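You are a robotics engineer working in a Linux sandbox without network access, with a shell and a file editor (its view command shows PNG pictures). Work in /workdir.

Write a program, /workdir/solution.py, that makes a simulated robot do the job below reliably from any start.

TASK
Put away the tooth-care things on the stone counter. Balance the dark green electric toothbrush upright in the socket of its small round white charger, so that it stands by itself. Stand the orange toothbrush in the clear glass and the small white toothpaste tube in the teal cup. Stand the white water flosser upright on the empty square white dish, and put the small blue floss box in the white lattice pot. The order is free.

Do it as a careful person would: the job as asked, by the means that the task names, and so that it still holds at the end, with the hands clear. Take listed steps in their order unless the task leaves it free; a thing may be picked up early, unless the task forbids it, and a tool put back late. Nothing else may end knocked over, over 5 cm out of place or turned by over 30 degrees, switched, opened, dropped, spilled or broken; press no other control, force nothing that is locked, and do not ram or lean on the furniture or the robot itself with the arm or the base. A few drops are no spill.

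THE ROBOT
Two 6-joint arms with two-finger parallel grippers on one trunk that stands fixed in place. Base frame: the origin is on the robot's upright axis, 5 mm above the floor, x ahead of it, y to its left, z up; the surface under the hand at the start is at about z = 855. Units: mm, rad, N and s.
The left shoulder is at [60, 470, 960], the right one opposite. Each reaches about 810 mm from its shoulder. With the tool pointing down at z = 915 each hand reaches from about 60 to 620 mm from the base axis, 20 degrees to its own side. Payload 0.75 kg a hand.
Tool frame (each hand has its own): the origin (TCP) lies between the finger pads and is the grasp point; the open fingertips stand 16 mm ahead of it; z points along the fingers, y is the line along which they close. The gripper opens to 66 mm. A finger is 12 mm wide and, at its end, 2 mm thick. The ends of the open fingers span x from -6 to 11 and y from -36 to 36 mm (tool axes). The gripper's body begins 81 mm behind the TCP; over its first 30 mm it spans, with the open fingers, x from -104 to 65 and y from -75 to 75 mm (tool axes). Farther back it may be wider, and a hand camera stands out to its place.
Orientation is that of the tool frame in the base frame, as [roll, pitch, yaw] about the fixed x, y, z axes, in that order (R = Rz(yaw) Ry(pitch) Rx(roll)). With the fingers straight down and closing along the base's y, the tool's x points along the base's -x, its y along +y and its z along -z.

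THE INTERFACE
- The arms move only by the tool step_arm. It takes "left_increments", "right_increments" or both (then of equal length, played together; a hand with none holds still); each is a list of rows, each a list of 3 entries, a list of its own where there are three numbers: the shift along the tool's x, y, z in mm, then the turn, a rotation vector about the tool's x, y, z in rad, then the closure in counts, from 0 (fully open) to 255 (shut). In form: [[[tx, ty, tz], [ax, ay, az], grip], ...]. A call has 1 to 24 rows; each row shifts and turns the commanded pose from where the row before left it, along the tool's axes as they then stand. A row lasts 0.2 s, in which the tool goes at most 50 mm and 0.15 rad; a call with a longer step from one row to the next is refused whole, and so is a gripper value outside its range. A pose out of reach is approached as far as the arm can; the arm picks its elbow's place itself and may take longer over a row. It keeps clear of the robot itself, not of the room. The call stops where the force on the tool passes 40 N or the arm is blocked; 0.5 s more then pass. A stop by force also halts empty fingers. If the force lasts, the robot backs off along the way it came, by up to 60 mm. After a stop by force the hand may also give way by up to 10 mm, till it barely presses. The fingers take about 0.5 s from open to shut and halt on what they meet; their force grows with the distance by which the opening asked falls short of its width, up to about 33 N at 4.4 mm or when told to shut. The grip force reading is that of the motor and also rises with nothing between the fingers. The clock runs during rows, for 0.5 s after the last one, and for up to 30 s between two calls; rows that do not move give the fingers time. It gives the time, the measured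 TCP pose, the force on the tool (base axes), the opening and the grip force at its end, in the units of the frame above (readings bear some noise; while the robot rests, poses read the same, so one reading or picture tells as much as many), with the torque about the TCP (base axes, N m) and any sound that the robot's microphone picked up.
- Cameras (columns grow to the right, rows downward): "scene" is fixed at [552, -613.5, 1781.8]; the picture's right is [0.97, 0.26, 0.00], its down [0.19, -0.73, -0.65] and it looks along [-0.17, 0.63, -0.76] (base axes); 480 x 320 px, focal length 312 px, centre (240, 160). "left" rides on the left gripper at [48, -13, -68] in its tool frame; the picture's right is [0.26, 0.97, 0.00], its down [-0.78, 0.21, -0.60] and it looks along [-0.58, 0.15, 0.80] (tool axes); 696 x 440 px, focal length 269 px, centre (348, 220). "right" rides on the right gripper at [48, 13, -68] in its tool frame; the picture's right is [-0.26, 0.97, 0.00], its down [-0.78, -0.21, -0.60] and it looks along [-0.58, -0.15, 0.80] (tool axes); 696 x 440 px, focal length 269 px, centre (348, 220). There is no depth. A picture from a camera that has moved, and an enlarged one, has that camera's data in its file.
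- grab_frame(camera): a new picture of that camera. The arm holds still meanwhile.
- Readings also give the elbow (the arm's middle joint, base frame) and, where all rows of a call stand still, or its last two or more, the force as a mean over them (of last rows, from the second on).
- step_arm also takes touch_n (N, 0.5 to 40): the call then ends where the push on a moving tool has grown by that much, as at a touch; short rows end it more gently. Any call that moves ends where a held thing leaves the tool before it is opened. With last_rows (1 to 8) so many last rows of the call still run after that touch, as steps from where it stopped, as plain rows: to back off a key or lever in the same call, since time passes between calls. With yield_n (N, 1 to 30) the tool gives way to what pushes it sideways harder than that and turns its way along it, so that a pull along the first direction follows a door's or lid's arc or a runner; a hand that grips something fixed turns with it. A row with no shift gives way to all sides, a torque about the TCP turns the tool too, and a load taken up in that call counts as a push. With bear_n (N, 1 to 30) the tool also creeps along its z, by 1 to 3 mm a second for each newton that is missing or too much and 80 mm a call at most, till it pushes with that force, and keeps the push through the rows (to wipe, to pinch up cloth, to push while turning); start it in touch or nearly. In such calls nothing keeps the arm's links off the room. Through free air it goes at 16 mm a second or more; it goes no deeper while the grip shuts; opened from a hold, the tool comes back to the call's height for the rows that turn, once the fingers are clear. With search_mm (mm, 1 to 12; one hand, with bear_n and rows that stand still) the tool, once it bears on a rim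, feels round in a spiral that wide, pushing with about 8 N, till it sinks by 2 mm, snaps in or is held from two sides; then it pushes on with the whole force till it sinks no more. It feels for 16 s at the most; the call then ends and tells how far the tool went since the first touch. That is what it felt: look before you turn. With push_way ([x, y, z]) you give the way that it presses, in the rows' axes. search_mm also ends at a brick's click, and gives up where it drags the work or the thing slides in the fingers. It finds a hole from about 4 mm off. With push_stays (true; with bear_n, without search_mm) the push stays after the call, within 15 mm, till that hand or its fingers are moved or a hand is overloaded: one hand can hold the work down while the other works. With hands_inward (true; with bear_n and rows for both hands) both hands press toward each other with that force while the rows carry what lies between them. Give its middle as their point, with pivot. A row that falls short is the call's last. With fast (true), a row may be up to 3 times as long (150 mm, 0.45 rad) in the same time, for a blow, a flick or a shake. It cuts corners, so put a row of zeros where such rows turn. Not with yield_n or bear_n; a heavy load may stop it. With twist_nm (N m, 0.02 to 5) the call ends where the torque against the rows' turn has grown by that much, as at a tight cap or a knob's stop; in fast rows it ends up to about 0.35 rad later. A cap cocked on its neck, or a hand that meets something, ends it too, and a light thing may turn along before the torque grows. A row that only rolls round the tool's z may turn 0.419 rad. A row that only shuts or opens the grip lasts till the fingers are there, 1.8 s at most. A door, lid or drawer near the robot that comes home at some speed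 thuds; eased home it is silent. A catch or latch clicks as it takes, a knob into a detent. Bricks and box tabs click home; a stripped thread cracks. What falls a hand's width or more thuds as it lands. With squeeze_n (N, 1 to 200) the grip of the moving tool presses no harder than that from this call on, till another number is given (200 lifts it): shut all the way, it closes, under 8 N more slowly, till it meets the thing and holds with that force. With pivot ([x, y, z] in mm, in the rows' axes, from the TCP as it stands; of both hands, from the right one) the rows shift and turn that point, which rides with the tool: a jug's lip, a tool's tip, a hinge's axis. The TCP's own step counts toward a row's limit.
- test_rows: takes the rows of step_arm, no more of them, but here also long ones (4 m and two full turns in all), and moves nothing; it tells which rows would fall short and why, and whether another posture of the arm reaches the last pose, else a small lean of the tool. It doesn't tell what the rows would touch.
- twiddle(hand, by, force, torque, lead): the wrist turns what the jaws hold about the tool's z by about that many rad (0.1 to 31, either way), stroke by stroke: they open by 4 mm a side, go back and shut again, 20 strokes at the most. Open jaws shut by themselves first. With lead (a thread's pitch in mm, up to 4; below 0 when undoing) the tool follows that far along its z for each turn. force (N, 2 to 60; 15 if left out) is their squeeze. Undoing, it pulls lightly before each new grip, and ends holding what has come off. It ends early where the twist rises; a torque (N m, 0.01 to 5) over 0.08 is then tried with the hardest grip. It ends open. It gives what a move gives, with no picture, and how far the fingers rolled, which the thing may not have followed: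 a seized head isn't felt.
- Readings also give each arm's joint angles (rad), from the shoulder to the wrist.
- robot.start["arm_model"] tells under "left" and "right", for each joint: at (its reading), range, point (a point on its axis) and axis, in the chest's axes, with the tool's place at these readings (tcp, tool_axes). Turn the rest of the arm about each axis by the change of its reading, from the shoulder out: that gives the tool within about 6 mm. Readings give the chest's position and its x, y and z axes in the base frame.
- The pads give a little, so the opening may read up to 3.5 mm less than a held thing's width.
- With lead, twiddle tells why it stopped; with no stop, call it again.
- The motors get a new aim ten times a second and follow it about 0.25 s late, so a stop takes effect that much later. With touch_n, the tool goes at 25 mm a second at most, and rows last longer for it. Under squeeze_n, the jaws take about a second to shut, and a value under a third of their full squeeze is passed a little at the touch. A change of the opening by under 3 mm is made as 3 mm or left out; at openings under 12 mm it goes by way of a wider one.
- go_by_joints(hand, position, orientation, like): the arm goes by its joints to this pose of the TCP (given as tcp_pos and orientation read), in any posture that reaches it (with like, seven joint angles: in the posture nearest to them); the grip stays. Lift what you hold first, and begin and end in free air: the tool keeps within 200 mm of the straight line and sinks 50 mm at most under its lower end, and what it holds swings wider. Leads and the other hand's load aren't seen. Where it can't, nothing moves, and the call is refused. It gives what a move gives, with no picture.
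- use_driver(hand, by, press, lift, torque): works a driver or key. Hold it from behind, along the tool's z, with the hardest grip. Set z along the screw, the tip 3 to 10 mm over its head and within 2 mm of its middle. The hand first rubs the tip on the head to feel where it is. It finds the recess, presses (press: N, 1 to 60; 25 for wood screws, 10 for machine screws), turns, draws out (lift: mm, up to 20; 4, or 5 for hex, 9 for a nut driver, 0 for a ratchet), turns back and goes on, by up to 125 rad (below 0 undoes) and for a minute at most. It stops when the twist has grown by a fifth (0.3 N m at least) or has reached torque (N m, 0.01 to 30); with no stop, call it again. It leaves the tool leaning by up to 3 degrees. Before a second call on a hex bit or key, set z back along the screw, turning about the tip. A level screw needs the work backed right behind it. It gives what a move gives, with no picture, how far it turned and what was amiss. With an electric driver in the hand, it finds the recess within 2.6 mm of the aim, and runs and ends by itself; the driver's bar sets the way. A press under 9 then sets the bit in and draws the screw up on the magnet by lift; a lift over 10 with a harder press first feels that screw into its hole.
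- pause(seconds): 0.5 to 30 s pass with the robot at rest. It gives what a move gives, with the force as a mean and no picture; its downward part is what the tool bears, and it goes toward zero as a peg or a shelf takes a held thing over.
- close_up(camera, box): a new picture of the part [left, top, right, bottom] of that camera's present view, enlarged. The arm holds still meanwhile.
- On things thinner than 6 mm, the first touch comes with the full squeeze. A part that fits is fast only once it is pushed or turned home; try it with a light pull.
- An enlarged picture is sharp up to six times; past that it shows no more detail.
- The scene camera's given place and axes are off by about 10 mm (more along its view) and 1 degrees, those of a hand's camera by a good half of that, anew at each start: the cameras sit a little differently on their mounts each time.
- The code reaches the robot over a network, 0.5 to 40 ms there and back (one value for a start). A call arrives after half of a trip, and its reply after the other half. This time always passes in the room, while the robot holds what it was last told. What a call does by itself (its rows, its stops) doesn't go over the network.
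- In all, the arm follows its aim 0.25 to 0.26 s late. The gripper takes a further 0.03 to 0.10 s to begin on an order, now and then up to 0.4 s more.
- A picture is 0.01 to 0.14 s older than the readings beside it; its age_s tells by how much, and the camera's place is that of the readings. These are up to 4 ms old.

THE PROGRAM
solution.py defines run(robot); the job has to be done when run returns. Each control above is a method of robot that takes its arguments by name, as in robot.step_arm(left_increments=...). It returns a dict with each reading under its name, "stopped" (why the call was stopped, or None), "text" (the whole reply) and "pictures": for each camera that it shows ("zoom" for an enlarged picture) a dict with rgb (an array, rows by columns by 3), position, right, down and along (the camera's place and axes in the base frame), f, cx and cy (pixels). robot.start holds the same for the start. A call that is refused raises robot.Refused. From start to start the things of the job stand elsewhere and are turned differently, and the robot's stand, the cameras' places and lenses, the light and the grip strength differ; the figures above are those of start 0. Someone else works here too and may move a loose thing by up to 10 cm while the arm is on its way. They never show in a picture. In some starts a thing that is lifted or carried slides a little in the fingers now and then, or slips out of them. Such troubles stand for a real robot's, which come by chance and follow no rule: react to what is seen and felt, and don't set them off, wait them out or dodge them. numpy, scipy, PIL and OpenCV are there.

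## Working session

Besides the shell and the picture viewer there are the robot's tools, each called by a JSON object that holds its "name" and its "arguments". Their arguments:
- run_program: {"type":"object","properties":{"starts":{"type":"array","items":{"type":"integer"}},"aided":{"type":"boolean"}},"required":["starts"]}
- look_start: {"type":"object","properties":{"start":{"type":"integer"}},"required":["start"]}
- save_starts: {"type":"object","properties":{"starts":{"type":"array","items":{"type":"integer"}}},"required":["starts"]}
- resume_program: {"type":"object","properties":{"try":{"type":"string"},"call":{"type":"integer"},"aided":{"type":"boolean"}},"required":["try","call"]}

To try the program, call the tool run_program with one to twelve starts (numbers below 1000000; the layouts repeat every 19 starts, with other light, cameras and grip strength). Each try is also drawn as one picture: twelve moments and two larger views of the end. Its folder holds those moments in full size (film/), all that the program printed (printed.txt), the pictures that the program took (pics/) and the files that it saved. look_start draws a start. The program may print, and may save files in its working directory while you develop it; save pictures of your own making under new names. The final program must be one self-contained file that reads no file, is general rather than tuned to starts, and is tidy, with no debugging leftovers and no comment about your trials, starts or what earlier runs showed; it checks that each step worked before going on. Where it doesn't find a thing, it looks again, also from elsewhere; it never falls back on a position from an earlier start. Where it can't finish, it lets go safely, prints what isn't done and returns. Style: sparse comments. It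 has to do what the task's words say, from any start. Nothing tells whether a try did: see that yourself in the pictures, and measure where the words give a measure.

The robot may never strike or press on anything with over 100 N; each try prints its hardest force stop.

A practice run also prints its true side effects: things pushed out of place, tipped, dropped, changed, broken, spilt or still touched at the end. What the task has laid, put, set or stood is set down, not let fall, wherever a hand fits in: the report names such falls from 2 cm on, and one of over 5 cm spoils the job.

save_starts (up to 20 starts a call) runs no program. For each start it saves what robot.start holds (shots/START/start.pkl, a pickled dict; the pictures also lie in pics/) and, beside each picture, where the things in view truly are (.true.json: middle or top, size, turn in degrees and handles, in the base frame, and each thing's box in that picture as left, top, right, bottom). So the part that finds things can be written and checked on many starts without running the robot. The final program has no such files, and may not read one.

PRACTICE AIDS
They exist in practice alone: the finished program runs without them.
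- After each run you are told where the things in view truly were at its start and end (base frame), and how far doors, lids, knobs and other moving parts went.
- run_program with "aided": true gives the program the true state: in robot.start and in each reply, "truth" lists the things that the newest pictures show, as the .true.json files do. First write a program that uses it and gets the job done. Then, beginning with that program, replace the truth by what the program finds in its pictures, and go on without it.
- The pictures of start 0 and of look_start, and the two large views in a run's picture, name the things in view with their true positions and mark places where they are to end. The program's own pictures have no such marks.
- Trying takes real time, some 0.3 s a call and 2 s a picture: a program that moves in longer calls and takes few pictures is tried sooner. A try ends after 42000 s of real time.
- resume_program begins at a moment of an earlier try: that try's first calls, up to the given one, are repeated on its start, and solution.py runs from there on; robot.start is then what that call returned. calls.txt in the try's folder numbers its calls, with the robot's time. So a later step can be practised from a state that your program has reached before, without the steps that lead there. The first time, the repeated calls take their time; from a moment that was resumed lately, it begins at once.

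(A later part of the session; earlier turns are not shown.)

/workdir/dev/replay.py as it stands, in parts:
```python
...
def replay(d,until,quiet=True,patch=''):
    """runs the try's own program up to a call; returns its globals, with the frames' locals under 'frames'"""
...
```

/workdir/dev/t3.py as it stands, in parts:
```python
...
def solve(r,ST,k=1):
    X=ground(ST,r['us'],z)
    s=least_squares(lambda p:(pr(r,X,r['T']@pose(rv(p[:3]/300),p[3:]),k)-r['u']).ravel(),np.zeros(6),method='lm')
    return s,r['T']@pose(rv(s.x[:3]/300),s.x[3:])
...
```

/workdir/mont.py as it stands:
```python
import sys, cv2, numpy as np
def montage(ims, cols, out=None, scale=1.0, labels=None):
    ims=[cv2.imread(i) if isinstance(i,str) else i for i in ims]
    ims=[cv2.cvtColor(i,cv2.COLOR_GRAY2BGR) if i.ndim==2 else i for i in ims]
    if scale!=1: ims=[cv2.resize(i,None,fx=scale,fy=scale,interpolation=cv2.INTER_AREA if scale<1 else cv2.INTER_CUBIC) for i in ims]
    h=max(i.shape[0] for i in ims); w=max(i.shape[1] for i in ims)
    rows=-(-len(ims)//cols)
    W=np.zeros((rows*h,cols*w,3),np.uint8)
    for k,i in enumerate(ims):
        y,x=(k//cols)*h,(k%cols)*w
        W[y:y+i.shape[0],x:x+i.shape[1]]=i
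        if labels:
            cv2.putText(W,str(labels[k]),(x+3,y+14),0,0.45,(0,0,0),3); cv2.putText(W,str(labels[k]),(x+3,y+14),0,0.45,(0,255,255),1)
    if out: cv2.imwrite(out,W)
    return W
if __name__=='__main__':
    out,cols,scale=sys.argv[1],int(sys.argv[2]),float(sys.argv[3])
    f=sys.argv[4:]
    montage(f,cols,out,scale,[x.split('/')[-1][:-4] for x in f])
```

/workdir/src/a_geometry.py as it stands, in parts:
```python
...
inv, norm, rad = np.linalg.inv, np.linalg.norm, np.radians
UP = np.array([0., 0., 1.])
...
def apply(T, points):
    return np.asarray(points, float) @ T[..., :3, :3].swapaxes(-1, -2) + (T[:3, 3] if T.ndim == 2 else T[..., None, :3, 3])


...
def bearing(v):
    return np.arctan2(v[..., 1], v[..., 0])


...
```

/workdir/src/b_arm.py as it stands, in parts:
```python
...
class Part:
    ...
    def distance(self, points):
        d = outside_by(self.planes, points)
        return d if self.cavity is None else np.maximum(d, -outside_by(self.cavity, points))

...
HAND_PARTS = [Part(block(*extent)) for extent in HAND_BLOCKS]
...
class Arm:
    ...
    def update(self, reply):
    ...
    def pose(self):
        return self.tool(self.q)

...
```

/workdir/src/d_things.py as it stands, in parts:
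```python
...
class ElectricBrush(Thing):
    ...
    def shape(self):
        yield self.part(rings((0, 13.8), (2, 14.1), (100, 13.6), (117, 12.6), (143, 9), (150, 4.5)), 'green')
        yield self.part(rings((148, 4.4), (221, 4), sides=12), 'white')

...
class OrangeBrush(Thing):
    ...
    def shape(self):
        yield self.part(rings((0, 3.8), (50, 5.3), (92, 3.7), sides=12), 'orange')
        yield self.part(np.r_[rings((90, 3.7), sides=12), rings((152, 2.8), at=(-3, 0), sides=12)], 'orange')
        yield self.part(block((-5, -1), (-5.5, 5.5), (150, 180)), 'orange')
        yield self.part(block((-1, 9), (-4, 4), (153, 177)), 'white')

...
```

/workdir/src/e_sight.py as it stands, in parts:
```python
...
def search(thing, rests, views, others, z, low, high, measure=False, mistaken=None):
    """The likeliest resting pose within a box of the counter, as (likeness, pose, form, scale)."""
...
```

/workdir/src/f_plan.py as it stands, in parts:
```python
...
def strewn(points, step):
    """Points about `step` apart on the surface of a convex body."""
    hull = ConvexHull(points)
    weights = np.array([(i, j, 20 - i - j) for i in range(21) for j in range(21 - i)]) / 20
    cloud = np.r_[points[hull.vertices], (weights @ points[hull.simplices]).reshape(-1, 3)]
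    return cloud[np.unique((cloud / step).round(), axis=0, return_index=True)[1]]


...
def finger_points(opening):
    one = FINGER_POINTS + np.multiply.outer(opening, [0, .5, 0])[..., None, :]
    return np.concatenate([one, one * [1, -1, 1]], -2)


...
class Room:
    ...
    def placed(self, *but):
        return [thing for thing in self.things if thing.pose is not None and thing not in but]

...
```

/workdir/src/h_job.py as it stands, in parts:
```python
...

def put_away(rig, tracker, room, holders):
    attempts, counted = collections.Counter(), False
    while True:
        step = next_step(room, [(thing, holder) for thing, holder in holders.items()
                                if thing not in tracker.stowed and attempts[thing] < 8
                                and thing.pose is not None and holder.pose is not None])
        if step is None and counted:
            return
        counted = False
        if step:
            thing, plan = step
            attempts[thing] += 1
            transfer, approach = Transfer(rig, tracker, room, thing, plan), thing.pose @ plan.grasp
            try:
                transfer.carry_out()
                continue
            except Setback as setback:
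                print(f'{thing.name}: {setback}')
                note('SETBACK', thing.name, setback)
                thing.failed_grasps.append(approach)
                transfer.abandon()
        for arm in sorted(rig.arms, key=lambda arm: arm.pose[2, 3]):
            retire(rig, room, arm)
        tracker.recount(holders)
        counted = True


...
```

View /workdir/start0/pics/000_scene.png

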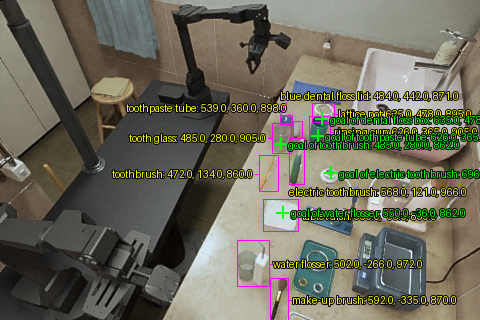

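```bash
cd /workdir && cat dev/spy.py dev/replay.py dev/off.py dev/t20.py; cat lg.sh lr.sh par.sh build.sh; ls runs | tail -20; ls runs/015_start48 runs/015_start48/film
```

```text
import time, pickle, traceback, os
np.set_printoptions(linewidth=200,suppress=True,precision=1)
TNAMES={Cup:'rinsing cup',ElectricBrush:'electric toothbrush',OrangeBrush:'toothbrush',FlossBox:'dental floss box',Flosser:'water flosser',Pot:'lattice pot',Dish:'tablet dish',Tube:'toothpaste tube',Charger:'toothbrush charger',Glass:'tooth glass'}
class Spy:
    def __init__(s,robot):
        s.r=robot; s.start=robot.start; s.Refused=robot.Refused; s.n=0; s.t=0; s.truth={}; s.f=open('log.txt','w'); s.t0=time.time(); s.k=0; s.rep=open('replies.pkl','wb'); pickle.dump(robot.start,s.rep); os.makedirs('fits',exist_ok=True)
    def __getattr__(s,name):
        def call(**kw):
            try: r=getattr(s.r,name)(**kw)
            except s.Refused as e:
                pickle.dump((name,str(e)),s.rep); note('REFUSED',name,str(e)[:200]); raise
            s.n+=1; s.t=r.get('time',s.t)
            s.truth.update({t['name']:t for t in r.get('truth',[])})
            pickle.dump((name,{**r,'truth':None,'pictures':{c:{**p,'rgb':None} for c,p in r.get('pictures',{}).items()}}),s.rep); s.rep.flush()
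            if r.get('stopped') or 'sound' in r.get('text','') or 'heard' in r.get('text',''): note('TEXT',r.get('stopped'),[l for l in r['text'].split('\n') if not l.startswith(('left_','right_','chest','time'))])
            return r
        return call
def note(tag,*a):
    s=SPY; txt=a
    if a and isinstance(a[0],Thing) and len(a)>2 and isinstance(a[2],list):
        t,pose,views=a[:3]; T=s.truth.get(TNAMES[type(t)]); s.k+=1
        old=t.pose if t.pose is not None else pose
        txt=['#%d'%s.k,t.name,apply(pose,t.middle),'moved',apply(pose,t.middle)-apply(old,t.middle),'%.1f°'%np.degrees(apart(pose,old)[1]),'lean %.1f'%np.degrees(lean(pose)),'foot %.1f'%(apply(pose,t.points)[:,2].min()-JOB.rig.stone.z),*a[3:]]
        if T: txt+=['| true',apply(pose,t.middle)-T.get('centre',T.get('top')),T.get('tilt'),T.get('foot_top_z',[0])[0]]
        ims=[]
        for v,P,N,_ in Sighting(t,pose,views,JOB.things,.3,20,3).contours(pose,2.):
            k=260/v.size.max(); im=cv2.resize(v.rgb,None,fx=k,fy=k,interpolation=cv2.INTER_AREA).clip(0,255).astype(np.uint8)[:260,:260]
            for u in (v.project(apply(pose,P))+.5)*k: im[min(int(u[1]),im.shape[0]-1),min(int(u[0]),im.shape[1]-1)]=(255,0,0)
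            ims.append(np.pad(im,((0,260-im.shape[0]),(0,2),(0,0))))
        if ims: cv2.imwrite('fits/%03d_%s.png'%(s.k,tag),np.hstack(ims)[...,::-1])
    print('%d %.0fs r%.0f'%(s.n,s.t,time.time()-s.t0),tag,*['%.2f'%x if isinstance(x,(float,np.floating)) else x for x in txt],file=s.f,flush=True)
def wrap(cls,name,after):
    f=getattr(cls,name)
    def g(self,*a,**k):
        n=SPY.n; r=f(self,*a,**k); after(self,r,SPY.n-n,*a,**k); return r
    setattr(cls,name,g)
def _err(a): return (a.pose-a.tool(a.target+a.offset))[:3,3]
wrap(Rig,'play',lambda s,r,n,p,**k: s.stone and [note('   play',a.name[0],len(p[a]),a.pose[:3,3].round(),'err',_err(a),'jerr',1e3*(a.motors-a.target),'lead',1e3*(a.aim-a.motors)[:3],'drag',a.drag[:3],'q',np.round(a.motors*100).astype(int),'w',a.opening) for a in p])
wrap(Rig,'hand_view',lambda s,v,n,a: s.stone and note('   view',a.name[0],len(v.found[0]) if getattr(v,'found',0) else 0,(a.pose-a.links(a.motors+s.calibration[a][:6],a.base())[2])[:3,3]))
HELD={}
def _ff(s,r,n,p,**k):
    with open('ff.txt','a') as f:
        for a in p:
            t=HELD.get(a); load=type(t.thing).__name__ if t and t.holding() else '-'
            low=apply(a.pose@inv(t.grasp),t.thing.points)[:,2].min()-s.stone.z if load!='-' else 999
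            if a.aligned: print(SPY.n,a.name,load,'%.0f'%low,len(p[a]),*['%.5f'%x for x in np.r_[a.target,a.aim,a.motors,a.drag]],file=f)
wrap(Rig,'play',_ff)
wrap(Transfer,'__init__',lambda s,*a: HELD.update({s.arm:s}))
_init=Tracker.__init__
def _i(self,*a):
    global JOB; JOB=self; _init(self,*a)
Tracker.__init__=_i
_run=run
def run(robot):
    global SPY; SPY=Spy(robot)
    try: _run(SPY)
    except Exception: note('EXC',traceback.format_exc()); raise
    finally: note('end',__import__('resource').getrusage(0).ru_maxrss//1024,'MB cpu',time.process_time())
import pickle,glob,sys,os,cv2,numpy as np
class Stop(BaseException): pass
class Fake:
    class Refused(Exception): pass
    def __init__(s,d,until):
        s.f=open(d+'/replies.pkl','rb'); s.start=pickle.load(s.f); s.n=0; s.until=until
        s.pics={}
        for p in sorted(glob.glob(d+'/pics/*.png'),key=lambda p:int(os.path.basename(p).split('_')[0])):
            k,c=os.path.basename(p)[:-4].split('_',1)
            if int(k): s.pics.setdefault(c,[]).append(p)
    def __getattr__(s,name):
        def call(**kw):
            if s.n>=s.until: raise Stop()
            try: n,r=pickle.load(s.f)
            except EOFError: raise Stop()
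            if n!=name: print('diverged',s.n,n,name); raise Stop()
            if isinstance(r,str): raise s.Refused(r)
            s.n+=1
            for c,p in r['pictures'].items(): p['rgb']=cv2.imread(s.pics[c].pop(0))[...,::-1].copy()
            return r
        return call
def replay(d,until,quiet=True,patch=''):
    """runs the try's own program up to a call; returns its globals, with the frames' locals under 'frames'"""
    src=open(d+'/solution.py').read().split('import time, pickle, traceback')[0]
    G={'note':(lambda *a:0) if quiet else (lambda *a:print(F.n,*[x for x in a if isinstance(x,(str,float))]))}; exec(compile(src,d+'/solution.py','exec'),G); F=G['F']=Fake(d,until); exec(patch,G)
    try: G['run'](F)
    except Stop:
        tb=sys.exc_info()[2]; G['frames']={}
        while tb: G['frames'][tb.tb_frame.f_code.co_name]=tb.tb_frame.f_locals; tb=tb.tb_next
    return G
import pickle,json,sys,time,os,glob
sys.path.insert(0,'/workdir')
from mont import montage
for f in sorted(glob.glob('/workdir/src/*.py')): exec(compile(open(f).read(),f,'exec'))
np.set_printoptions(linewidth=200,suppress=True,precision=2)
cv2.setNumThreads(1)
RUNS={int(d.split('start')[1]):d for d in glob.glob('/workdir/runs/00[678]_start*')}
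def show(ims,cols,out='/workdir/v/a.png',scale=1.,labels=None):
    montage([np.ascontiguousarray(i[...,::-1]) if i.ndim==3 else i for i in ims],cols,out,scale,labels)
def cal(d,cache=True):
    if cache and os.path.exists(d+'/cal2.pkl'): return pickle.load(open(d+'/cal2.pkl','rb'))
    L=pickle.load(open(d+'/log.pkl','rb'))
    A={n:Arm(n,L['start']) for n in('left','right')}; arms=list(A.values()); views=[]
    ov=View(L['mosaic'],arms)
    for n,r,p,*z in L['sweep']+L['shots']:
        for a in arms: a.update(r)
        views.append(View(p,arms,A[n])); views[-1].zooms=z[0] if z else {}
    stone,placed=calibrate(ov,ov.T.copy(),855.,arms,views)
    P=grid(np.arange(430,600,12),np.arange(-500,500,12),[stone.z]).reshape(-1,3)
    for a in arms+[None]:
        vs=[v for v in views+[ov] if v.arm is a]; c=[]
        for v in vs:
            u=v.project(P[v.shows(P)]).astype(int); u=u[v.smooth_stone()[u[:,1],u[:,0]]>0]; c.append(chroma(v.rgb[u[:,1],u[:,0]]))
        for v in vs: v.tint=np.median(np.concatenate(c),0)
    ov.zooms=L['scene']; zooms={}
    for v in views+[ov]:
        v.__dict__.pop('stone',None)
        for n,p in v.__dict__.pop('zooms').items():
            w=View(p,arms,v.arm); w.T=v.T; w.tint=v.tint; w.motors=v.motors; w.states=v.states if v.arm else views[-1].states
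            zooms.setdefault(n,[]).append(w)
    out=(L['truth'],arms,ov,stone,views,zooms)
    pickle.dump(out,open(d+'/cal2.pkl','wb'))
    return out
NAMES={Cup:'rinsing cup',ElectricBrush:'electric toothbrush',OrangeBrush:'toothbrush',FlossBox:'dental floss box',Flosser:'water flosser',Pot:'lattice pot',Dish:'tablet dish',Tube:'toothpaste tube',Charger:'toothbrush charger',Glass:'tooth glass'}
def overlay(thing,pose,views,others=(),px=300,n=6):
    S=Sighting(thing,pose,views,others,.3,15,n); ims=[]
    for v,P,N,_ in S.contours(pose,2.):
        k=px/v.size.max(); im=cv2.resize(v.rgb,None,fx=k,fy=k,interpolation=cv2.INTER_CUBIC).clip(0,255).astype(np.uint8)
        for u in (v.project(apply(pose,P))+.5)*k: im[min(int(u[1]),im.shape[0]-1),min(int(u[0]),im.shape[1]-1)]=(255,0,0)
        ims.append(im)
    return ims+[np.zeros((8,8,3),np.uint8)]*(n-len(ims))
def ypr(T): return '(%d,%d,%s)'%(np.degrees(bearing(T[:3,2])),np.degrees(-np.arcsin(T[2,2])),'u' if T[2,0]<0 else 'o')
PAIRS=((ElectricBrush,Charger),(Tube,Cup),(FlossBox,Pot),(OrangeBrush,Glass),(Flosser,Dish))
def world(k):
    tr,arms,ov,stone,views,zooms=cal(RUNS[k]); th=pickle.load(open(RUNS[k]+'/things.pkl','rb')); D={type(t):t for t in th}
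    for t in th: t.shape_as(t.form,t.scale); t.failed_grasps=[]
    for a in arms: a.motors=HOME.copy()
    return Room(stone.z,th,arms,[ov]+views),D,ov,views
exec(open('/workdir/dev/off.py').read())
ks=[int(a) for a in sys.argv[2:]] or sorted(RUNS)
note=lambda *a:0
for k in ks[int(sys.argv[1])::2]:
    room,D,ov,views=world(k); s=''; tasks=[(D[A],D[B]) for A,B in PAIRS]
    for _ in range(9):
        if not tasks: break
        t0=time.time(); st=next_step(room,tasks)
        if st is None: s+=' | NONE '+str([(t.name,[len(picks(room,a,t)) for a in room.arms]) for t,_ in tasks]); break
        t,p=st; h=p.holder
        a=p.arm; T=t.pose@p.grasp; goal=seated(p.goal,h); t1=time.time()
        r1=route(room,a,a.posture(backed(T,APPROACH))[0],wide_open(p.width))
        a.motors=a.posture(shifted(T,LIFT*UP))[0]-a.offset
        r2=route(room,a,a.posture(shifted(goal@p.grasp,rise(t,goal,h)*UP))[0],p.width,t,p.grasp); a.motors=HOME.copy()
        s+=' |%s%s %s%.1f%s%s%s%s%s'%(type(t).__name__[:2],'' if h else '->free',a.name[0],p.cost,ypr(T)+ypr(goal@p.grasp) if p.cost>4 else '',' z%d'%apply(p.goal,t.points)[:,2].min() if h and apply(p.goal,t.points)[:,2].min()>3 else '','!!' if r1 is None else '','##' if r2 is None else '',' %.0fs'%(time.time()-t0) if time.time()-t0>8 else '')
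        t.pose=goal if not(h and type(t) is FlossBox) else None
        if h: tasks.remove((t,h))
    print(k,s,flush=True)
#!/bin/bash
# lg.sh run start [from-pattern] [n]
grep -v "   play\|   view\|discover" /workdir/runs/$1_start$2/log.txt | awk -v p="${3:-.}" '$0~p{f=1} f' | cut -d' ' -f1,4- | tr -s ' ' | sed 's/electric toothbrush/EL/;s/orange toothbrush/OR/;s/toothpaste tube/TU/;s/water flosser/FL/;s/floss box/BOX/;s/\[ /[/g;s/np.float64//g' | cut -c1-${W:-170} | head -${4:-60}
#!/bin/bash
# lr.sh run start from to : log incl. play lines
awk -v a=$3 -v b=$4 '$1>=a && $1<=b' /workdir/runs/$1_start$2/log.txt | grep -v "   view" | cut -d' ' -f1,4- | tr -s ' ' | sed 's/electric toothbrush/EL/;s/orange toothbrush/OR/;s/toothpaste tube/TU/;s/water flosser/FL/;s/floss box/BOX/;s/\[ /[/g;s/ jerr \[[^]]*\]//;s/ drag \[[^]]*\]//' | cut -c1-${W:-150}
#!/bin/bash
export OMP_NUM_THREADS=1 OPENBLAS_NUM_THREADS=1; f=$1; shift
(python3 $f 0 "$@" > /tmp/o0 2>&1 & python3 $f 1 "$@" > /tmp/o1 2>&1; wait); sort -s -n -k1,1 /tmp/o0 /tmp/o1
#!/bin/bash
# concatenates src (+ dev extras) into solution.py
cd /workdir; cat src/*.py "$@" > solution.py; python3 -c "import ast;ast.parse(open('solution.py').read())" && wc -l solution.py
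010_start19
010_start22
010_start26
011_start26
012_start26
013_start19
013_start20
013_start21
013_start23
013_start27
013_start31
014_start21
015_start39
015_start40
015_start43
015_start47
015_start48
015_start49
015_start50
015_start51
runs/015_start48:
calls.txt
ff.txt
film
film.png
fits
log.txt
pics
printed.txt
replies.pkl
solution.py

runs/015_start48/film:
00_0s.png
01_28s.png
02_85s.png
03_129s.png
04_168s.png
05_217s.png
06_273s.png
07_337s.png
08_489s.png
09_675s.png
10_847s.png
11_1053s.png
```

```bash
cd /workdir && ./lg.sh 015 48 "plan orange" 70
```

```text
204 plan OR direct_plan right 3.23
220 find #14 dish [532.8 -360.8 873.7] moved [0.1 2.4 0.3] 0.1° lean 0.0 foot 0.3 0.79 0.95 | true [-1.2 -5.8 0.7] 0 869.00
220 review []
224 refit #15 OR [446.4 -210. 874.7] moved [0.1 4.3 0.6] 0.7° lean 89.9 foot -0.4 0.80 1.91 0.97 | true [1.4 -3. 0.7] 6 867.00
233 refit #16 OR [446.5 -208.7 874.6] moved [0.3 2.9 -0.1] 1.4° lean 89.8 foot -0.2 0.80 1.60 0.95 | true [1.5 -1.7 0.6] 6 867.00
239 gripped 0.00 7.00
240 TEXT stopped in row 1 (right hand): the force on the tool passed its limit at 40 N (the readings are from after the stop); the commanded pose is now the measured one 
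240 SETBACK OR stopped in row 1 (right hand): the force on the tool passed its limit at 40 N (the readings are from after the stop); the commanded pose is now the measure
267 in #17 EL [665.2 -163.3 993.3] moved [0. 0.3 1. ] 1.6° lean 0.3 foot 12.9 0.88 3.03 [0.5 -0.2 1.1] | true [1.2 -9.3 1.3] 0 881.00
267 mouth BOX 0.54 0.37 0.30 0.28 0.34 0.32
267 recount []
267 plan TU direct_plan right 7.32
267 plan OR direct_plan right 3.74
283 find #18 charger [659.5 -162. 883.9] moved [-5.9 1.6 0.5] 0.0° lean 0.0 foot 0.6 0.40 0.77 | true [-4.5 -8. 0.9] 0 869.00
283 review []
287 refit #19 OR [446.4 -208.6 874.6] moved [0.1 0.5 0.2] 1.6° lean 89.7 foot 0.0 0.77 2.08 0.94 | true [1.4 -1.6 0.6] 6 867.00
292 refit #20 OR [446.4 -208.1 874.7] moved [0. 1.1 0. ] 0.1° lean 89.8 foot 0.1 0.76 2.04 0.93 | true [1.4 -1.1 0.7] 6 867.00
297 TEXT stopped in row 1 (right hand): the force on the tool passed its limit at 40 N (the readings are from after the stop); the commanded pose is now the measured one 
297 SETBACK OR stopped in row 1 (right hand): the force on the tool passed its limit at 40 N (the readings are from after the stop); the commanded pose is now the measure
324 in #21 EL [665.1 -163.2 993.8] moved [-0.1 0. 0.5] 1.2° lean 0.2 foot 13.4 0.88 3.03 [0.3 0.1 1.6] | true [1.1 -9.2 1.8] 0 881.00
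324 mouth BOX 0.54 0.37 0.30 0.28 0.34 0.33
324 recount []
324 plan TU direct_plan right 7.34
324 plan OR direct_plan right 5.51
324 plan FL direct_plan right 0.21
340 review []
344 refit #22 FL [491. -486.1 987. ] moved [-0.1 -0. 0. ] 0.4° lean 0.0 foot 0.3 0.76 2.20 1.00 | true [-4. -7.1 0. ] 0 869.00
352 refit #23 FL [491.2 -486.3 987. ] moved [0.1 -0.3 0. ] 0.4° lean 0.0 foot 0.3 0.75 2.13 1.00 | true [-3.8 -7.3 0. ] 0 869.00
354 gripped 33.60 33.00
362 held #24 FL [491.2 -487.4 1006. ] moved [0.7 -1.2 0.2] 0.7° lean 0.8 foot 18.9 0.77 1.87 | true [-4.8 -7.4 0. ] 1 888.00
362 miss [-43.1 -124.9 15.1]
369 held #25 FL [531.9 -361. 1010.2] moved [0.1 -0.5 0. ] 1.1° lean 1.1 foot 22.8 0.70 1.90 | true [-2.1 -8. 0.2] 1 892.00
369 miss [-3.6 0.4 19.8]
380 held #26 FL [532.8 -360.6 1015.5] moved [0.1 0.1 -0.4] 0.1° lean 0.4 foot 28.6 0.71 1.95 | true [-2.2 -8.6 0.5] 1 898.00
380 miss [0.2 0.1 24.6]
388 held #27 FL [533.4 -360.8 1004.4] moved [-0.1 0.3 0.4] 0.3° lean 0.8 foot 17.3 0.71 1.98 | true [-2.6 -7.8 0.4] 1 886.00
388 miss [1.1 -0.8 13.9]
395 held #28 FL [532.6 -360.7 990.7] moved [-0.2 0.1 -0.1] 0.0° lean 0.0 foot 4.0 0.69 1.99 | true [-2.4 -7.7 -0.3] 0 873.00
395 miss [-0.5 0.8 -0. ]
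401 in #29 FL [532.2 -360.2 991. ] moved [-0.4 0.5 0.3] 0.5° lean 0.2 foot 4.2 0.72 2.23 [-8.5 -4.8 1.5] | true [-2.8 -7.2 -0. ] 0 873.00
402 plan TU direct_plan right 7.30
402 plan OR direct_plan right 5.62
402 plan TU detour left 11.25
402 plan OR detour right 7.56
419 find #30 dish [535.1 -488.3 873.6] moved [2.3 -127.3 0. ] 32.1° lean 0.0 foot 0.1 0.17 0.95 | true [1.1 -133.3 0.6] 0 869.00
419 review []
423 refit #31 OR [446.5 -207. 874.7] moved [0.1 1.7 0.3] 3.3° lean 89.6 foot 0.0 0.80 1.88 0.92 | true [1.5 -0. 0.7] 6 867.00
431 refit #32 OR [446.6 -206.7 874.6] moved [0.1 0.9 -0. ] 0.6° lean 89.6 foot 0.1 0.79 1.84 0.91 | true [1.6 0.3 0.6] 6 867.00
434 TEXT stopped in row 1 (right hand): the force on the tool passed its limit at 40 N (the readings are from after the stop); the commanded pose is now the measured one 
434 SETBACK OR stopped in row 1 (right hand): the force on the tool passed its limit at 40 N (the readings are from after the stop); the commanded pose is now the measure
461 in #33 EL [665.2 -163.2 993.1] moved [0. 0.1 -0.7] 5.0° lean 0.3 foot 12.7 0.88 3.03 [0.4 -0.1 0.9] | true [1.2 -9.2 1.1] 0 881.00
461 mouth BOX 0.54 0.37 0.30 0.28 0.34 0.32
461 in #34 FL [532.5 -359.9 991.5] moved [0.3 0.3 0.6] 0.6° lean 0.2 foot 4.7 0.70 3.12 [-8.8 -4.5 1.5] | true [-2.5 -6.9 0.5] 0 873.00
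461 recount []
461 plan TU direct_plan right 7.32
461 plan OR direct_plan right 9.94
461 plan TU detour left 11.25
461 plan OR detour right 7.10
477 find #35 dish [558.6 -470.6 873.5] moved [25.8 -107.9 0.2] 20.2° lean 0.0 foot 0.1 0.22 0.95 | true [24.6 -115.6 0.5] 0 869.00
477 review []
481 refit #36 OR [446.5 -206.6 874.6] moved [-0.3 -1.8 0.8] 0.2° lean 90.2 foot -0.8 0.86 1.72 0.93 | true [1.5 0.4 0.6] 6 867.00
490 refit #37 OR [446.5 -207.6 874.1] moved [-0. -1.5 -0.5] 0.6° lean 90.0 foot -1.1 0.88 1.53 0.93 | true [1.5 -0.6 0.1] 6 867.00
496 gripped 7.70 7.00
501 held #38 OR [444.7 -218.6 880.6] moved [-0.4 -11.4 -16.8] 2.4° lean 91.4 foot 3.3 0.66 1.24 | true [5.7 -12.6 -16.4] 5 890.00
501 miss [-22. -10.2 8.1]
506 held #39 OR [426.6 -238.7 904.7] moved [-1.3 -7.3 6.7] 2.9° lean 89.1 foot 29.7 0.55 1.56 | true [3.6 -18.7 -10.3] 12 906.00
506 miss [-3.1 -6.6 28.8]
513 held #40 OR [427.7 -252. 901.1] moved [-0.2 -11.7 1.2] 3.6° lean 87.0 foot 23.6 0.59 1.48 | true [3.7 -31. -8.9] 9 903.00
513 miss [0.4 -11.9 22. ]
519 held #41 OR [428.6 -248.6 883.3] moved [0.3 3.3 -1.7] 3.1° lean 87.1 foot 6.1 0.58 1.44 | true [3.6 -27.6 -9.7] 11 882.00
```

```bash
cd /workdir && ./lr.sh 015 48 224 241; ls runs/015_start48/pics | grep -v json | awk 'NR>1' | grep "^2[2-4]" | head -40; sed -n '232,242p' runs/015_start48/calls.txt | cut -c1-200
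```

```text
224 refit #15 OR [446.4 -210. 874.7] moved [0.1 4.3 0.6] 0.7° lean 89.9 foot -0.4 0.80 1.91 0.97 | true [1.4 -3. 0.7] 6 867.00
225 play r 6 [446. -158. 904.] err [-0.7 0.3 -4.6] lead [2.6 -5.3 -0.1] q [71 61 119 -4 142 -69] w 31.00
226 play r 1 [447. -159. 904.] err [-0.3 -0.4 -4.2] lead [1.6 -43.6 -0.3] q [71 61 119 -4 142 -68] w 31.00
227 play r 1 [446. -159. 904.] err [-0.8 -0.7 -4.2] lead [1.6 -50.3 -0.3] q [71 61 119 -4 142 -68] w 31.00
228 play r 1 [447. -159. 906.] err [-0.4 -0.6 -1.7] lead [1.7 -50.9 -0.3] q [71 61 119 -4 142 -68] w 31.00
229 play r 1 [448. -158. 910.] err [1.1 0.7 1.4] lead [1.9 -50.8 -6.3] q [71 61 118 -4 142 -68] w 31.00
233 refit #16 OR [446.5 -208.7 874.6] moved [0.3 2.9 -0.1] 1.4° lean 89.8 foot -0.2 0.80 1.60 0.95 | true [1.5 -1.7 0.6] 6 867.00
234 play r 7 [449. -156. 899.] err [2. 2.7 12.2] lead [-6.6 15.2 8.4] q [71 62 120 -3 139 -68] w 31.00
235 play r 1 [450. -155. 898.] err [2.6 3.4 12. ] lead [-6.6 30.4 7.4] q [71 62 120 -3 138 -68] w 31.00
236 play r 1 [450. -155. 898.] err [2.6 3.6 11.8] lead [-6. 43.8 8.4] q [71 62 120 -3 138 -68] w 31.00
237 play r 1 [450. -155. 898.] err [2.9 3.6 11.8] lead [-6.4 57.4 17.5] q [71 62 120 -3 138 -68] w 31.00
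238 play r 1 [451. -155. 898.] err [3.3 3.8 11.4] lead [-7.3 70.2 26.9] q [71 62 120 -4 138 -68] w 31.00
239 play r 2 [451. -155. 898.] err [3.5 3.5 11.2] lead [-7.7 70.7 25.3] q [71 62 120 -4 138 -68] w 0.00
239 gripped 0.00 7.00
240 TEXT stopped in row 1 (right hand): the force on the tool passed its limit at 40 N (the readings are from after the stop); the commanded pose is n
240 SETBACK OR stopped in row 1 (right hand): the force on the tool passed its limit at 40 N (the readings are from after the stop); the commanded pos
241 play r 6 [452. -154. 932.] err [0.7 1.2 3.8] lead [-0.3 -27.9 -13.1] q [71 58 115 -4 145 -68] w 31.00
220_right.png
221_zoom.png
222_zoom.png
228_zoom.png
229_zoom.png
230_zoom.png
231_zoom.png
232_zoom.png
233_zoom.png
234_zoom.png
235_zoom.png
236_zoom.png
237_zoom.png
238_zoom.png
239_zoom.png
240_left.png
241_right.png
242_left.png
243_right.png
244_zoom.png
245_zoom.png
232 218.4 s close_up
233 218.4 s close_up
234 220.5 s step_arm
235 221.2 s step_arm
236 221.9 s step_arm
237 222.7 s step_arm
238 223.4 s step_arm
239 224.5 s step_arm
240 225.3 s step_arm
241 227.0 s step_arm
242 227.8 s go_by_joints
```

```bash
cd /workdir && cat > dev/t27.py <<'EOF'
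import sys; sys.path.insert(0,'/workdir/dev'); sys.path.insert(0,'/workdir')
from replay import *
from mont import montage
np.set_printoptions(linewidth=200,suppress=True,precision=1)
G=replay('/workdir/runs/015_start48',238); globals().update(G)
tr=frames['reach']['self']; arm=tr.arm; room=tr.room
print('pose',arm.pose, 'pitch',np.degrees(-np.arcsin(arm.pose[2,2])),'yaw',np.degrees(bearing(arm.pose[:3,2])),'z',room.z)
for t in room.placed():
    for k,p in enumerate(HAND_PARTS):
        P=strewn(p.points,4); d=t.distance(apply(arm.pose,P))
        if d.min()<25: print(t.name,k,d.min(),P[d.argmin()])
    d=t.distance(apply(arm.pose,finger_points(31.)))
    if d.min()<25: print(t.name,'finger',d.min())
for k,p in enumerate(HAND_PARTS): print(k,apply(arm.pose,p.points)[:,2].min()-room.z)
print(apply(arm.pose,finger_points(31.))[:,2].min()-room.z)
for t in room.placed(): print(t.name,t.place,apply(inv(arm.pose),t.place))
views=frames['reach']['views']
ims=[]
for v in views:
    im=v.rgb.copy(); ims.append(im[...,::-1].copy())
montage(ims,2,'/workdir/v/a.png',1.,None)
EOF
python3 dev/t27.py
```

```text
diverged 137 close_up step_arm
pose [[  0.4   0.9  -0.1 437.9]
 [  0.9  -0.4  -0.1 128.4]
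 [ -0.2  -0.   -1.  938.7]
 [  0.    0.    0.    1. ]] pitch 80.2918187825753 yaw -118.76460193029946 z 869.4657140257711
0 134.947038725972
1 156.76638165563236
2 157.69043685525185
3 172.73447067980374
4 115.10363528265009
51.85905622237328
teal cup [511.3 -23.5 918.2] [-98.9 133.2  36.8]
electric toothbrush [ 665.2 -163.5  992.3] [-168.3  332.6  -28.1]
orange toothbrush [ 446.4 -211.9  874.3] [-286.5  158.7  113.1]
floss box [428.7 110.3 884.2] [-10.8   0.2  57.2]
water flosser [ 491.5 -486.6  986.8] [-528.7  320.    39.2]
lattice pot [559.6 172.2 911.9] [96.2 90.  10.1]
dish [ 532.1 -362.4  873.9] [-382.2  302.2  128.8]
toothpaste tube [378.6  39.8 912. ] [-99.6 -13.7  44.3]
charger [ 665.3 -163.6  883.3] [-150.   333.5   79.3]
glass [ 545.5 -143.9  920.1] [-190.9  217.2   49.9]Traceback (most recent call last):
  File "/workdir/dev/t27.py", line 17, in <module>
    views=frames['reach']['views']
          ~~~~~~~~~~~~~~~^^^^^^^^^
KeyError: "local variable ''views'' is not defined"
```

```bash
cd /workdir && cat > dev/t27.py <<'EOF'
import sys; sys.path.insert(0,'/workdir/dev'); sys.path.insert(0,'/workdir')
from replay import *
from mont import montage
np.set_printoptions(linewidth=200,suppress=True,precision=1)
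d='/workdir/runs/015_start48'
G=replay(d,136); globals().update(G)
room=frames['put_away']['room']; arm=room.arms[1]
f=open(d+'/replies.pkl','rb'); pickle.load(f); R=[]
while len(R)<300:
    x=pickle.load(f)
    if not isinstance(x[1],str): R.append(x)
for n in (234,238,293,296):
  arm.update(R[n-1][1])
  print(n,'pose',arm.pose[:3,3], 'pitch',np.degrees(-np.arcsin(arm.pose[2,2])),'yaw',np.degrees(bearing(arm.pose[:3,2])),'x',arm.pose[:3,0],'z',room.z,'F',arm.force,R[n-1][1]['right_wrist_torque'])
  for t in room.placed():
    for k,p in enumerate(HAND_PARTS):
        P=strewn(p.points,4); dd=t.distance(apply(arm.pose,P))
        if dd.min()<29: print(t.name,k,dd.min(),P[dd.argmin()])
    dd=t.distance(apply(arm.pose,finger_points(31.)))
    if dd.min()<25: print(t.name,'finger',dd.min())
  print([round(apply(arm.pose,p.points)[:,2].min()-room.z) for p in HAND_PARTS],apply(arm.pose,finger_points(31.))[:,2].min()-room.z)
  for t in room.placed():
    if t.name in('glass','teal cup'): print(t.name,t.place,apply(inv(arm.pose),t.place+50*UP))
EOF
python3 dev/t27.py; python3 mont.py v/a.png 2 1 runs/015_start48/pics/24[0-3]_*.png
```

```text
234 pose [ 449.5 -158.1  898.9] pitch 82.83366378894759 yaw -92.48720173528035 x [-0.1 -1.   0.1] z 869.4657140257711 F [-1.9 -0.1 14.3] [-0.07, -0.6, -0.03]
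teal cup 2 2.6235844008623377 [-105.  -23.  -81.]
teal cup 3 28.55001410784647 [ -70.  -20. -105.]
orange toothbrush finger 9.362912142238116
glass 0 -0.697651411661099 [-12.  -60.8 -72. ]
glass 1 25.469003387728183 [ -5.2 -32.  -95. ]
glass finger 16.18333396987912
[98, 119, 97, 120, 91] 13.596996050946132
teal cup [511.3 -23.5 918.2] [-129.7  -50.4  -85.8]
glass [ 545.5 -143.9  920.1] [-13.4 -94.9 -72.9]
238 pose [ 450.8 -157.   898.1] pitch 83.06089750082363 yaw -89.15586504682244 x [-0.1 -1.   0.1] z 869.4657140257711 F [-2.5  0.6 34.8] [0.71, -2.46, 0.0]
teal cup 2 1.362664283149156 [-105.  -23.  -81.]
teal cup 3 27.808973873066137 [ -70.  -20. -105.]
orange toothbrush finger 8.5224388244735
glass 0 -0.6535503166924844 [-22.  -60.8 -73.6]
glass 1 24.957740926089276 [ -5.2 -32.  -95. ]
glass finger 15.517863003131385
[96, 118, 96, 119, 89] 12.648182209231209
teal cup [511.3 -23.5 918.2] [-129.1  -49.2  -85.6]
glass [ 545.5 -143.9  920.1] [-12.9 -94.1 -72.9]
293 pose [ 449.6 -165.   906.6] pitch 75.82641709740402 yaw -105.54612790473617 x [ 0.1  1.  -0.2] z 869.4657140257711 F [16.8 18.3 14.9] [-0.13, -0.59, 0.16]
teal cup 4 26.41967248880906 [ 66.  28. -95.]
orange toothbrush finger 10.672527399925627
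glass 0 -0.6506971999557469 [ 28.   60.8 -72. ]
glass 1 22.53179472022722 [ 20.4  32.  -95. ]
glass finger 12.079990042878798
[96, 119, 127, 140, 76] 18.719119417675984
teal cup [511.3 -23.5 918.2] [126.1  48.  -97.1]
glass [ 545.5 -143.9  920.1] [ 11.   90.9 -72.8]
296 pose [ 451.5 -164.3  905.6] pitch 75.60341800946432 yaw -103.98654019569048 x [ 0.1  1.  -0.2] z 869.4657140257711 F [-21.1 -13.   22.2] [0.59, -1.98, 0.29]
teal cup 4 24.930884207078844 [ 66.  28. -95.]
orange toothbrush finger 10.03216784764579
glass 0 -0.7026011725552257 [ 28.   60.8 -72. ]
glass 1 21.81238088738099 [ 20.4  32.  -95. ]
glass 4 28.366843399331593 [ 30.  28. -95.]
glass finger 10.645029931498712
[96, 118, 126, 139, 75] 17.789146854133605
teal cup [511.3 -23.5 918.2] [124.7  46.4 -98.2]
glass [ 545.5 -143.9  920.1] [  9.8  89.4 -73. ]
```

View /workdir/v/a.png

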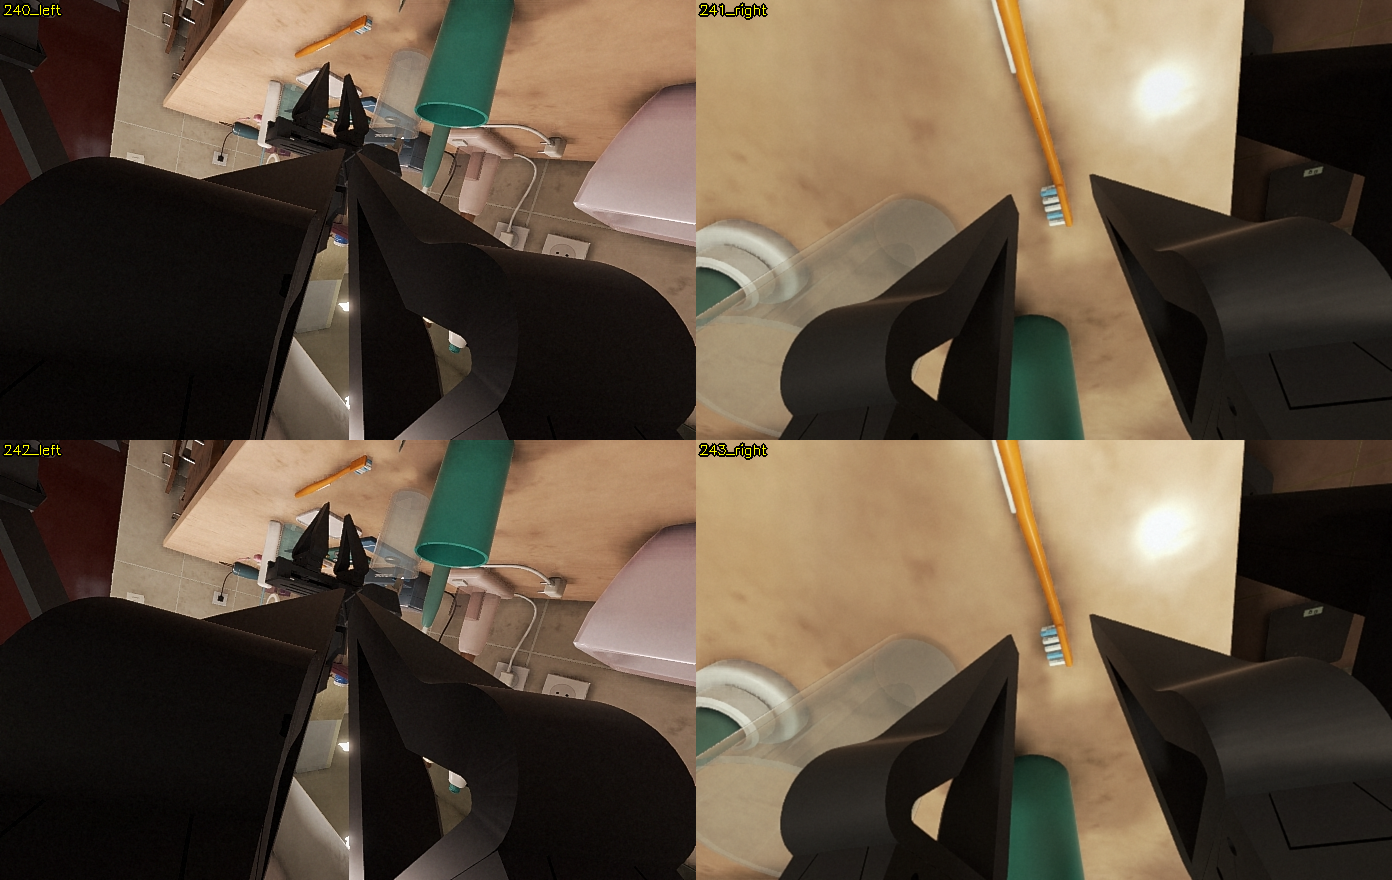

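```bash
cd /workdir && python3 mont.py v/a.png 2 1 runs/015_start48/fits/0{15,16,37,38,39,40}_*.png; grep discover runs/015_start48/log.txt; python3 - <<'EOF'
import pickle
s=pickle.load(open('/workdir/runs/015_start48/replies.pkl','rb'))
for t in s['truth']:
    if 'tooth' in t['name']: print(t)
EOF
```

```text
49 46s r196 discover teal cup 0.86 0 0.97
49 46s r205 discover electric toothbrush 0.85 0 1.00
49 46s r221 discover orange toothbrush 0.83 0 1.00
49 46s r261 discover floss box 0.77 0.19 1.04
49 46s r325 discover water flosser 0.73 0 1.00
49 46s r342 discover lattice pot 0.87 0 1.01
49 46s r355 discover dish 0.95 0 0.99
49 46s r374 discover toothpaste tube 0.76 0 0.99
49 46s r382 discover charger 0.77 0 1.00
49 46s r398 discover glass 0.59 0 1.00
{'name': 'electric toothbrush', 'centre': [542.0, -215.0, 980.0], 'size': [30.0, 30.0, 222.0], 'yaw': 86.0, 'tilt': 0, 'foot_top_z': [869.0, 1091.0]}
{'name': 'toothbrush charger', 'top': [666.0, -153.0, 881.0], 'size': [32.0, 32.0], 'yaw': -91.0}
{'name': 'toothbrush', 'centre': [445.0, -207.0, 874.0], 'size': [180.0, 15.0, 11.0], 'yaw': 86.0, 'tilt': 6, 'foot_top_z': [867.0, 881.0]}
{'name': 'tooth glass', 'centre': [544.0, -137.0, 919.0], 'size': [72.0, 70.0, 100.0], 'yaw': 0.0, 'tilt': 0, 'foot_top_z': [869.0, 970.0]}
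{'name': 'toothpaste tube', 'centre': [374.0, 45.0, 913.0], 'size': [32.0, 21.0, 87.0], 'yaw': -61.0, 'tilt': 0, 'foot_top_z': [869.0, 956.0]}
```

View /workdir/v/a.png

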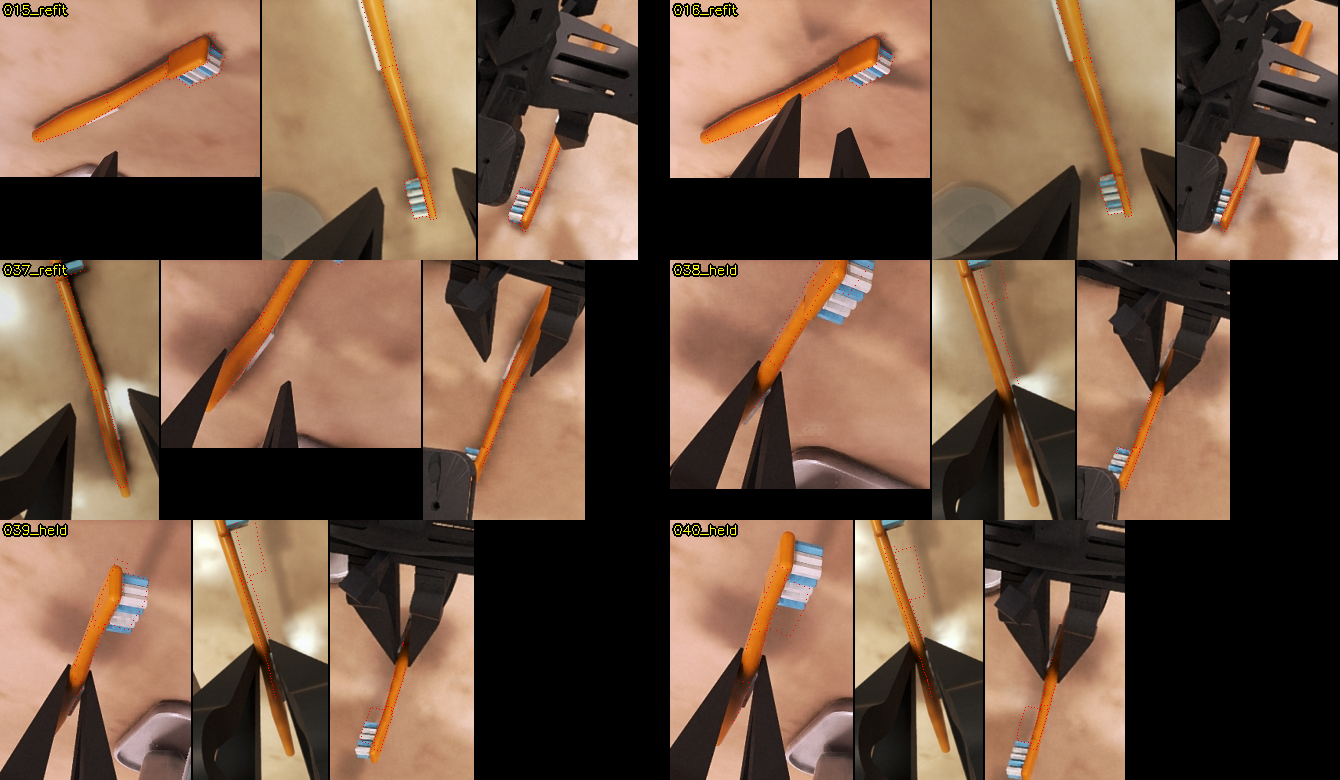

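```bash
cd /workdir && cat > dev/t28.py <<'EOF'
import pickle,glob,collections,numpy as np,re
np.set_printoptions(linewidth=220,suppress=True,precision=2)
S=collections.defaultdict(list)
for d in sorted(glob.glob('runs/01[345]_*')):
    for l in open(d+'/log.txt'):
        m=re.search(r'discover (.*) (\S+) (\S+) (\S+)$',l.strip())
        if m: S[m[1]].append(float(m[4]))
for k,v in S.items(): print(k,np.array(v))
T=collections.defaultdict(list)
for d in sorted(glob.glob('runs/00[678]_start*')):
    tr=pickle.load(open(d+'/log.pkl','rb'))['truth']
    for t in (tr.values() if isinstance(tr,dict) else tr):
        if 'size' in t: T[t['name']].append(max(t['size']))
for k,v in T.items():
    if len(v)>10: print(k,min(v),max(v))
EOF
python3 dev/t28.py
```

```text
Traceback (most recent call last):
  File "/workdir/dev/t28.py", line 7, in <module>
    if m: S[m[1]].append(float(m[4]))
                         ~~~~~^^^^^^
ValueError: could not convert string to float: 'np.float64(0.9615302595907737)]'
```

```bash
cd /workdir && sed -i 's/01\[345\]_/01[45]_/' dev/t28.py && python3 dev/t28.py
```

```text
Traceback (most recent call last):
  File "/workdir/dev/t28.py", line 5, in <module>
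    for l in open(d+'/log.txt'):
             ~~~~^^^^^^^^^^^^^^
FileNotFoundError: [Errno 2] No such file or directory: 'runs/014_start21/log.txt'
```

```bash
cd /workdir && sed -i 's/01\[45\]_/015_/' dev/t28.py && python3 dev/t28.py
```

```text
teal cup [0.97 0.96 0.96 0.96 0.97 0.96 0.96 0.97]
electric toothbrush [0.98 0.98 0.98 0.97 1.   0.98 0.98 0.99]
orange toothbrush [1.   0.99 1.   0.99 1.   1.   1.   0.99]
floss box [1.04 0.96 0.96 0.94 1.04 0.98 1.02 0.89]
water flosser [1.01 1.   1.01 1.   1.   1.01 1.   1.  ]
lattice pot [0.97 1.03 0.96 0.98 1.01 0.98 0.97 0.99]
dish [0.98 0.99 0.99 0.99 0.99 0.98 0.99 0.98]
toothpaste tube [1.   1.   1.   0.99 0.99 1.   1.01 1.  ]
charger [1.01 1.01 1.   1.   1.   1.   1.   1.  ]
glass [1.01 1.01 1.01 1.01 1.   1.   1.01 1.01]
electric toothbrush 222.0 222.0
toothbrush charger 32.0 66.0
toothbrush 180.0 180.0
tooth glass 100.0 100.0
toothpaste tube 87.0 87.0
rinsing cup 100.0 100.0
water flosser 234.0 234.0
tablet dish 110.0 110.0
dental floss box 43.0 50.0
lattice pot 79.0 86.0
make-up brush 154.0 175.0
gold ring 27.0 31.0
wax disc 38.0 42.0
silver bangle 71.0 82.0
trinket dish 170.0 170.0
```

```bash
cd /workdir && cat > dev/t29.py <<'EOF'
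import pickle,glob,collections,numpy as np,re
np.set_printoptions(linewidth=220,suppress=True,precision=1)
rows=[]
for d in sorted(glob.glob('runs/01[5-9]_*')):
    for l in open(d+'/ff.txt'):
        p=l.split(); x=np.array(p[5:],float)
        rows.append(dict(run=d[5:],n=int(p[0]),arm=p[1],load=p[2],low=float(p[3]),k=int(p[4]),tg=x[:6],aim=x[6:12],m=x[12:18],drag=x[18:]))
def lever(q):
    a,b,c,d,e,f=q
    r1=305.85*np.sin(b+.196); r2=300*np.sin(b+c)
    # hand direction, radial component
    r3=200*(np.sin(b+c)*np.cos(e)+np.cos(b+c)*np.cos(d)*np.sin(e))
    return r1/300,r2/300,r3/200
if __name__=='__main__':
  for j in (0,1,2,3,4):
    R=[r for r in rows if r['load']=='-' and r['k']>=5 and abs(r['drag'][j])==1]
    y=np.array([1e3*(r['aim']-r['m'])[j] for r in R]); L=np.array([lever(r['m']) for r in R]); s=np.array([r['drag'][j] for r in R])
    B=np.c_[np.ones(len(R)),L]; X=np.c_[B,B*s[:,None]]
    def fit(X,y,lam=1e-3):
        w=np.ones(len(y))
        for _ in range(20):
            c=np.linalg.solve((X.T*w)@X+lam*np.eye(X.shape[1]),(X.T*w)@y); e=y-X@c; w=1/(1+(e/2)**2)
        return c,e
    c,e=fit(X,y); print('joint',j,len(R),c,'res pct',np.percentile(abs(e),[50,75,90]))
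    if j in(1,2,4):
      E=[]
      for key in sorted({(r['run'],r['arm']) for r in R}):
        i=np.array([(r['run'],r['arm'])==key for r in R]); Z=np.c_[np.ones(i.sum()),X[i,:4]@c[:4],X[i,4:]@c[4:]]
        c2,e2=fit(Z,y[i]); E+=list(e2)
        if j==1: print('   ',key,i.sum(),np.round(c2*[1,100,100]),np.percentile(abs(e2),[50,90]))
      print('  per-run',np.percentile(np.abs(E),[50,75,90]))
EOF
python3 dev/t29.py; python3 - <<'EOF'
import pickle
tr=pickle.load(open('/workdir/runs/006_start19/log.pkl','rb'))['truth']
for t in (tr.values() if isinstance(tr,dict) else tr):
    if t['name'] in('rinsing cup','tooth glass'): print(t)
EOF
```

```text
joint 0 594 [ 2.3  0.2 -2.5 -0.5  3.5 -1.2  0.4 -1.1] res pct [1.7 3.1 5.1]
joint 1 592 [ -7.1 -16.7  -5.9  -3.   15.7  10.   -2.2   1.7] res pct [2.  3.7 5.9]
    ('015_start39', 'left') 41 [  1. 105. 107.] [2.7 6. ]
    ('015_start39', 'right') 27 [  2. 109.  94.] [2.1 5. ]
    ('015_start40', 'left') 36 [-4. 86. 99.] [2.3 6.8]
    ('015_start40', 'right') 29 [  0. 102. 101.] [2.9 6.5]
    ('015_start43', 'left') 27 [ -1.  97. 107.] [1.  6.2]
    ('015_start43', 'right') 32 [  1.  88. 100.] [2.1 8.9]
    ('015_start47', 'left') 30 [  3. 114. 104.] [1.3 5.1]
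    ('015_start47', 'right') 31 [-2. 89. 95.] [2.3 5.2]
    ('015_start48', 'left') 54 [-2. 91. 98.] [1.5 4.8]
    ('015_start48', 'right') 79 [ -0. 104. 108.] [1.3 4.9]
    ('015_start49', 'left') 35 [  1. 111. 102.] [1.1 4.4]
    ('015_start49', 'right') 23 [-1. 94. 97.] [1.9 8.2]
    ('015_start50', 'left') 28 [  2. 104.  92.] [2.  4.6]
    ('015_start50', 'right') 37 [  2. 111.  96.] [1.4 4.8]
    ('015_start51', 'left') 38 [  1. 111. 113.] [1.4 4.7]
    ('015_start51', 'right') 45 [  1. 102.  94.] [1.2 4. ]
  per-run [1.6 3.4 5.4]
joint 2 588 [  8.7  -1.9 -15.6  -1.3   6.2   0.5   1.    2.6] res pct [2.6 5.4 9. ]
  per-run [2.3 5.1 8.9]
joint 3 585 [-17.9  -0.5  20.2  -1.8   9.1   0.1  -5.4  -1.8] res pct [3.3 5.9 8.7]
joint 4 594 [-11.8   1.5  12.2  -3.2  -6.5  -1.3  10.8   0.1] res pct [2.6 4.7 7.2]
  per-run [2.2 4.6 6.7]
{'name': 'tooth glass', 'centre': [485.0, 280.0, 905.0], 'size': [72.0, 70.0, 100.0], 'yaw': -100.0, 'tilt': 0, 'foot_top_z': [855.0, 955.0]}
{'name': 'rinsing cup', 'centre': [626.0, 365.0, 905.0], 'size': [72.0, 70.0, 100.0], 'yaw': 140.0, 'tilt': 0, 'foot_top_z': [855.0, 955.0]}
```

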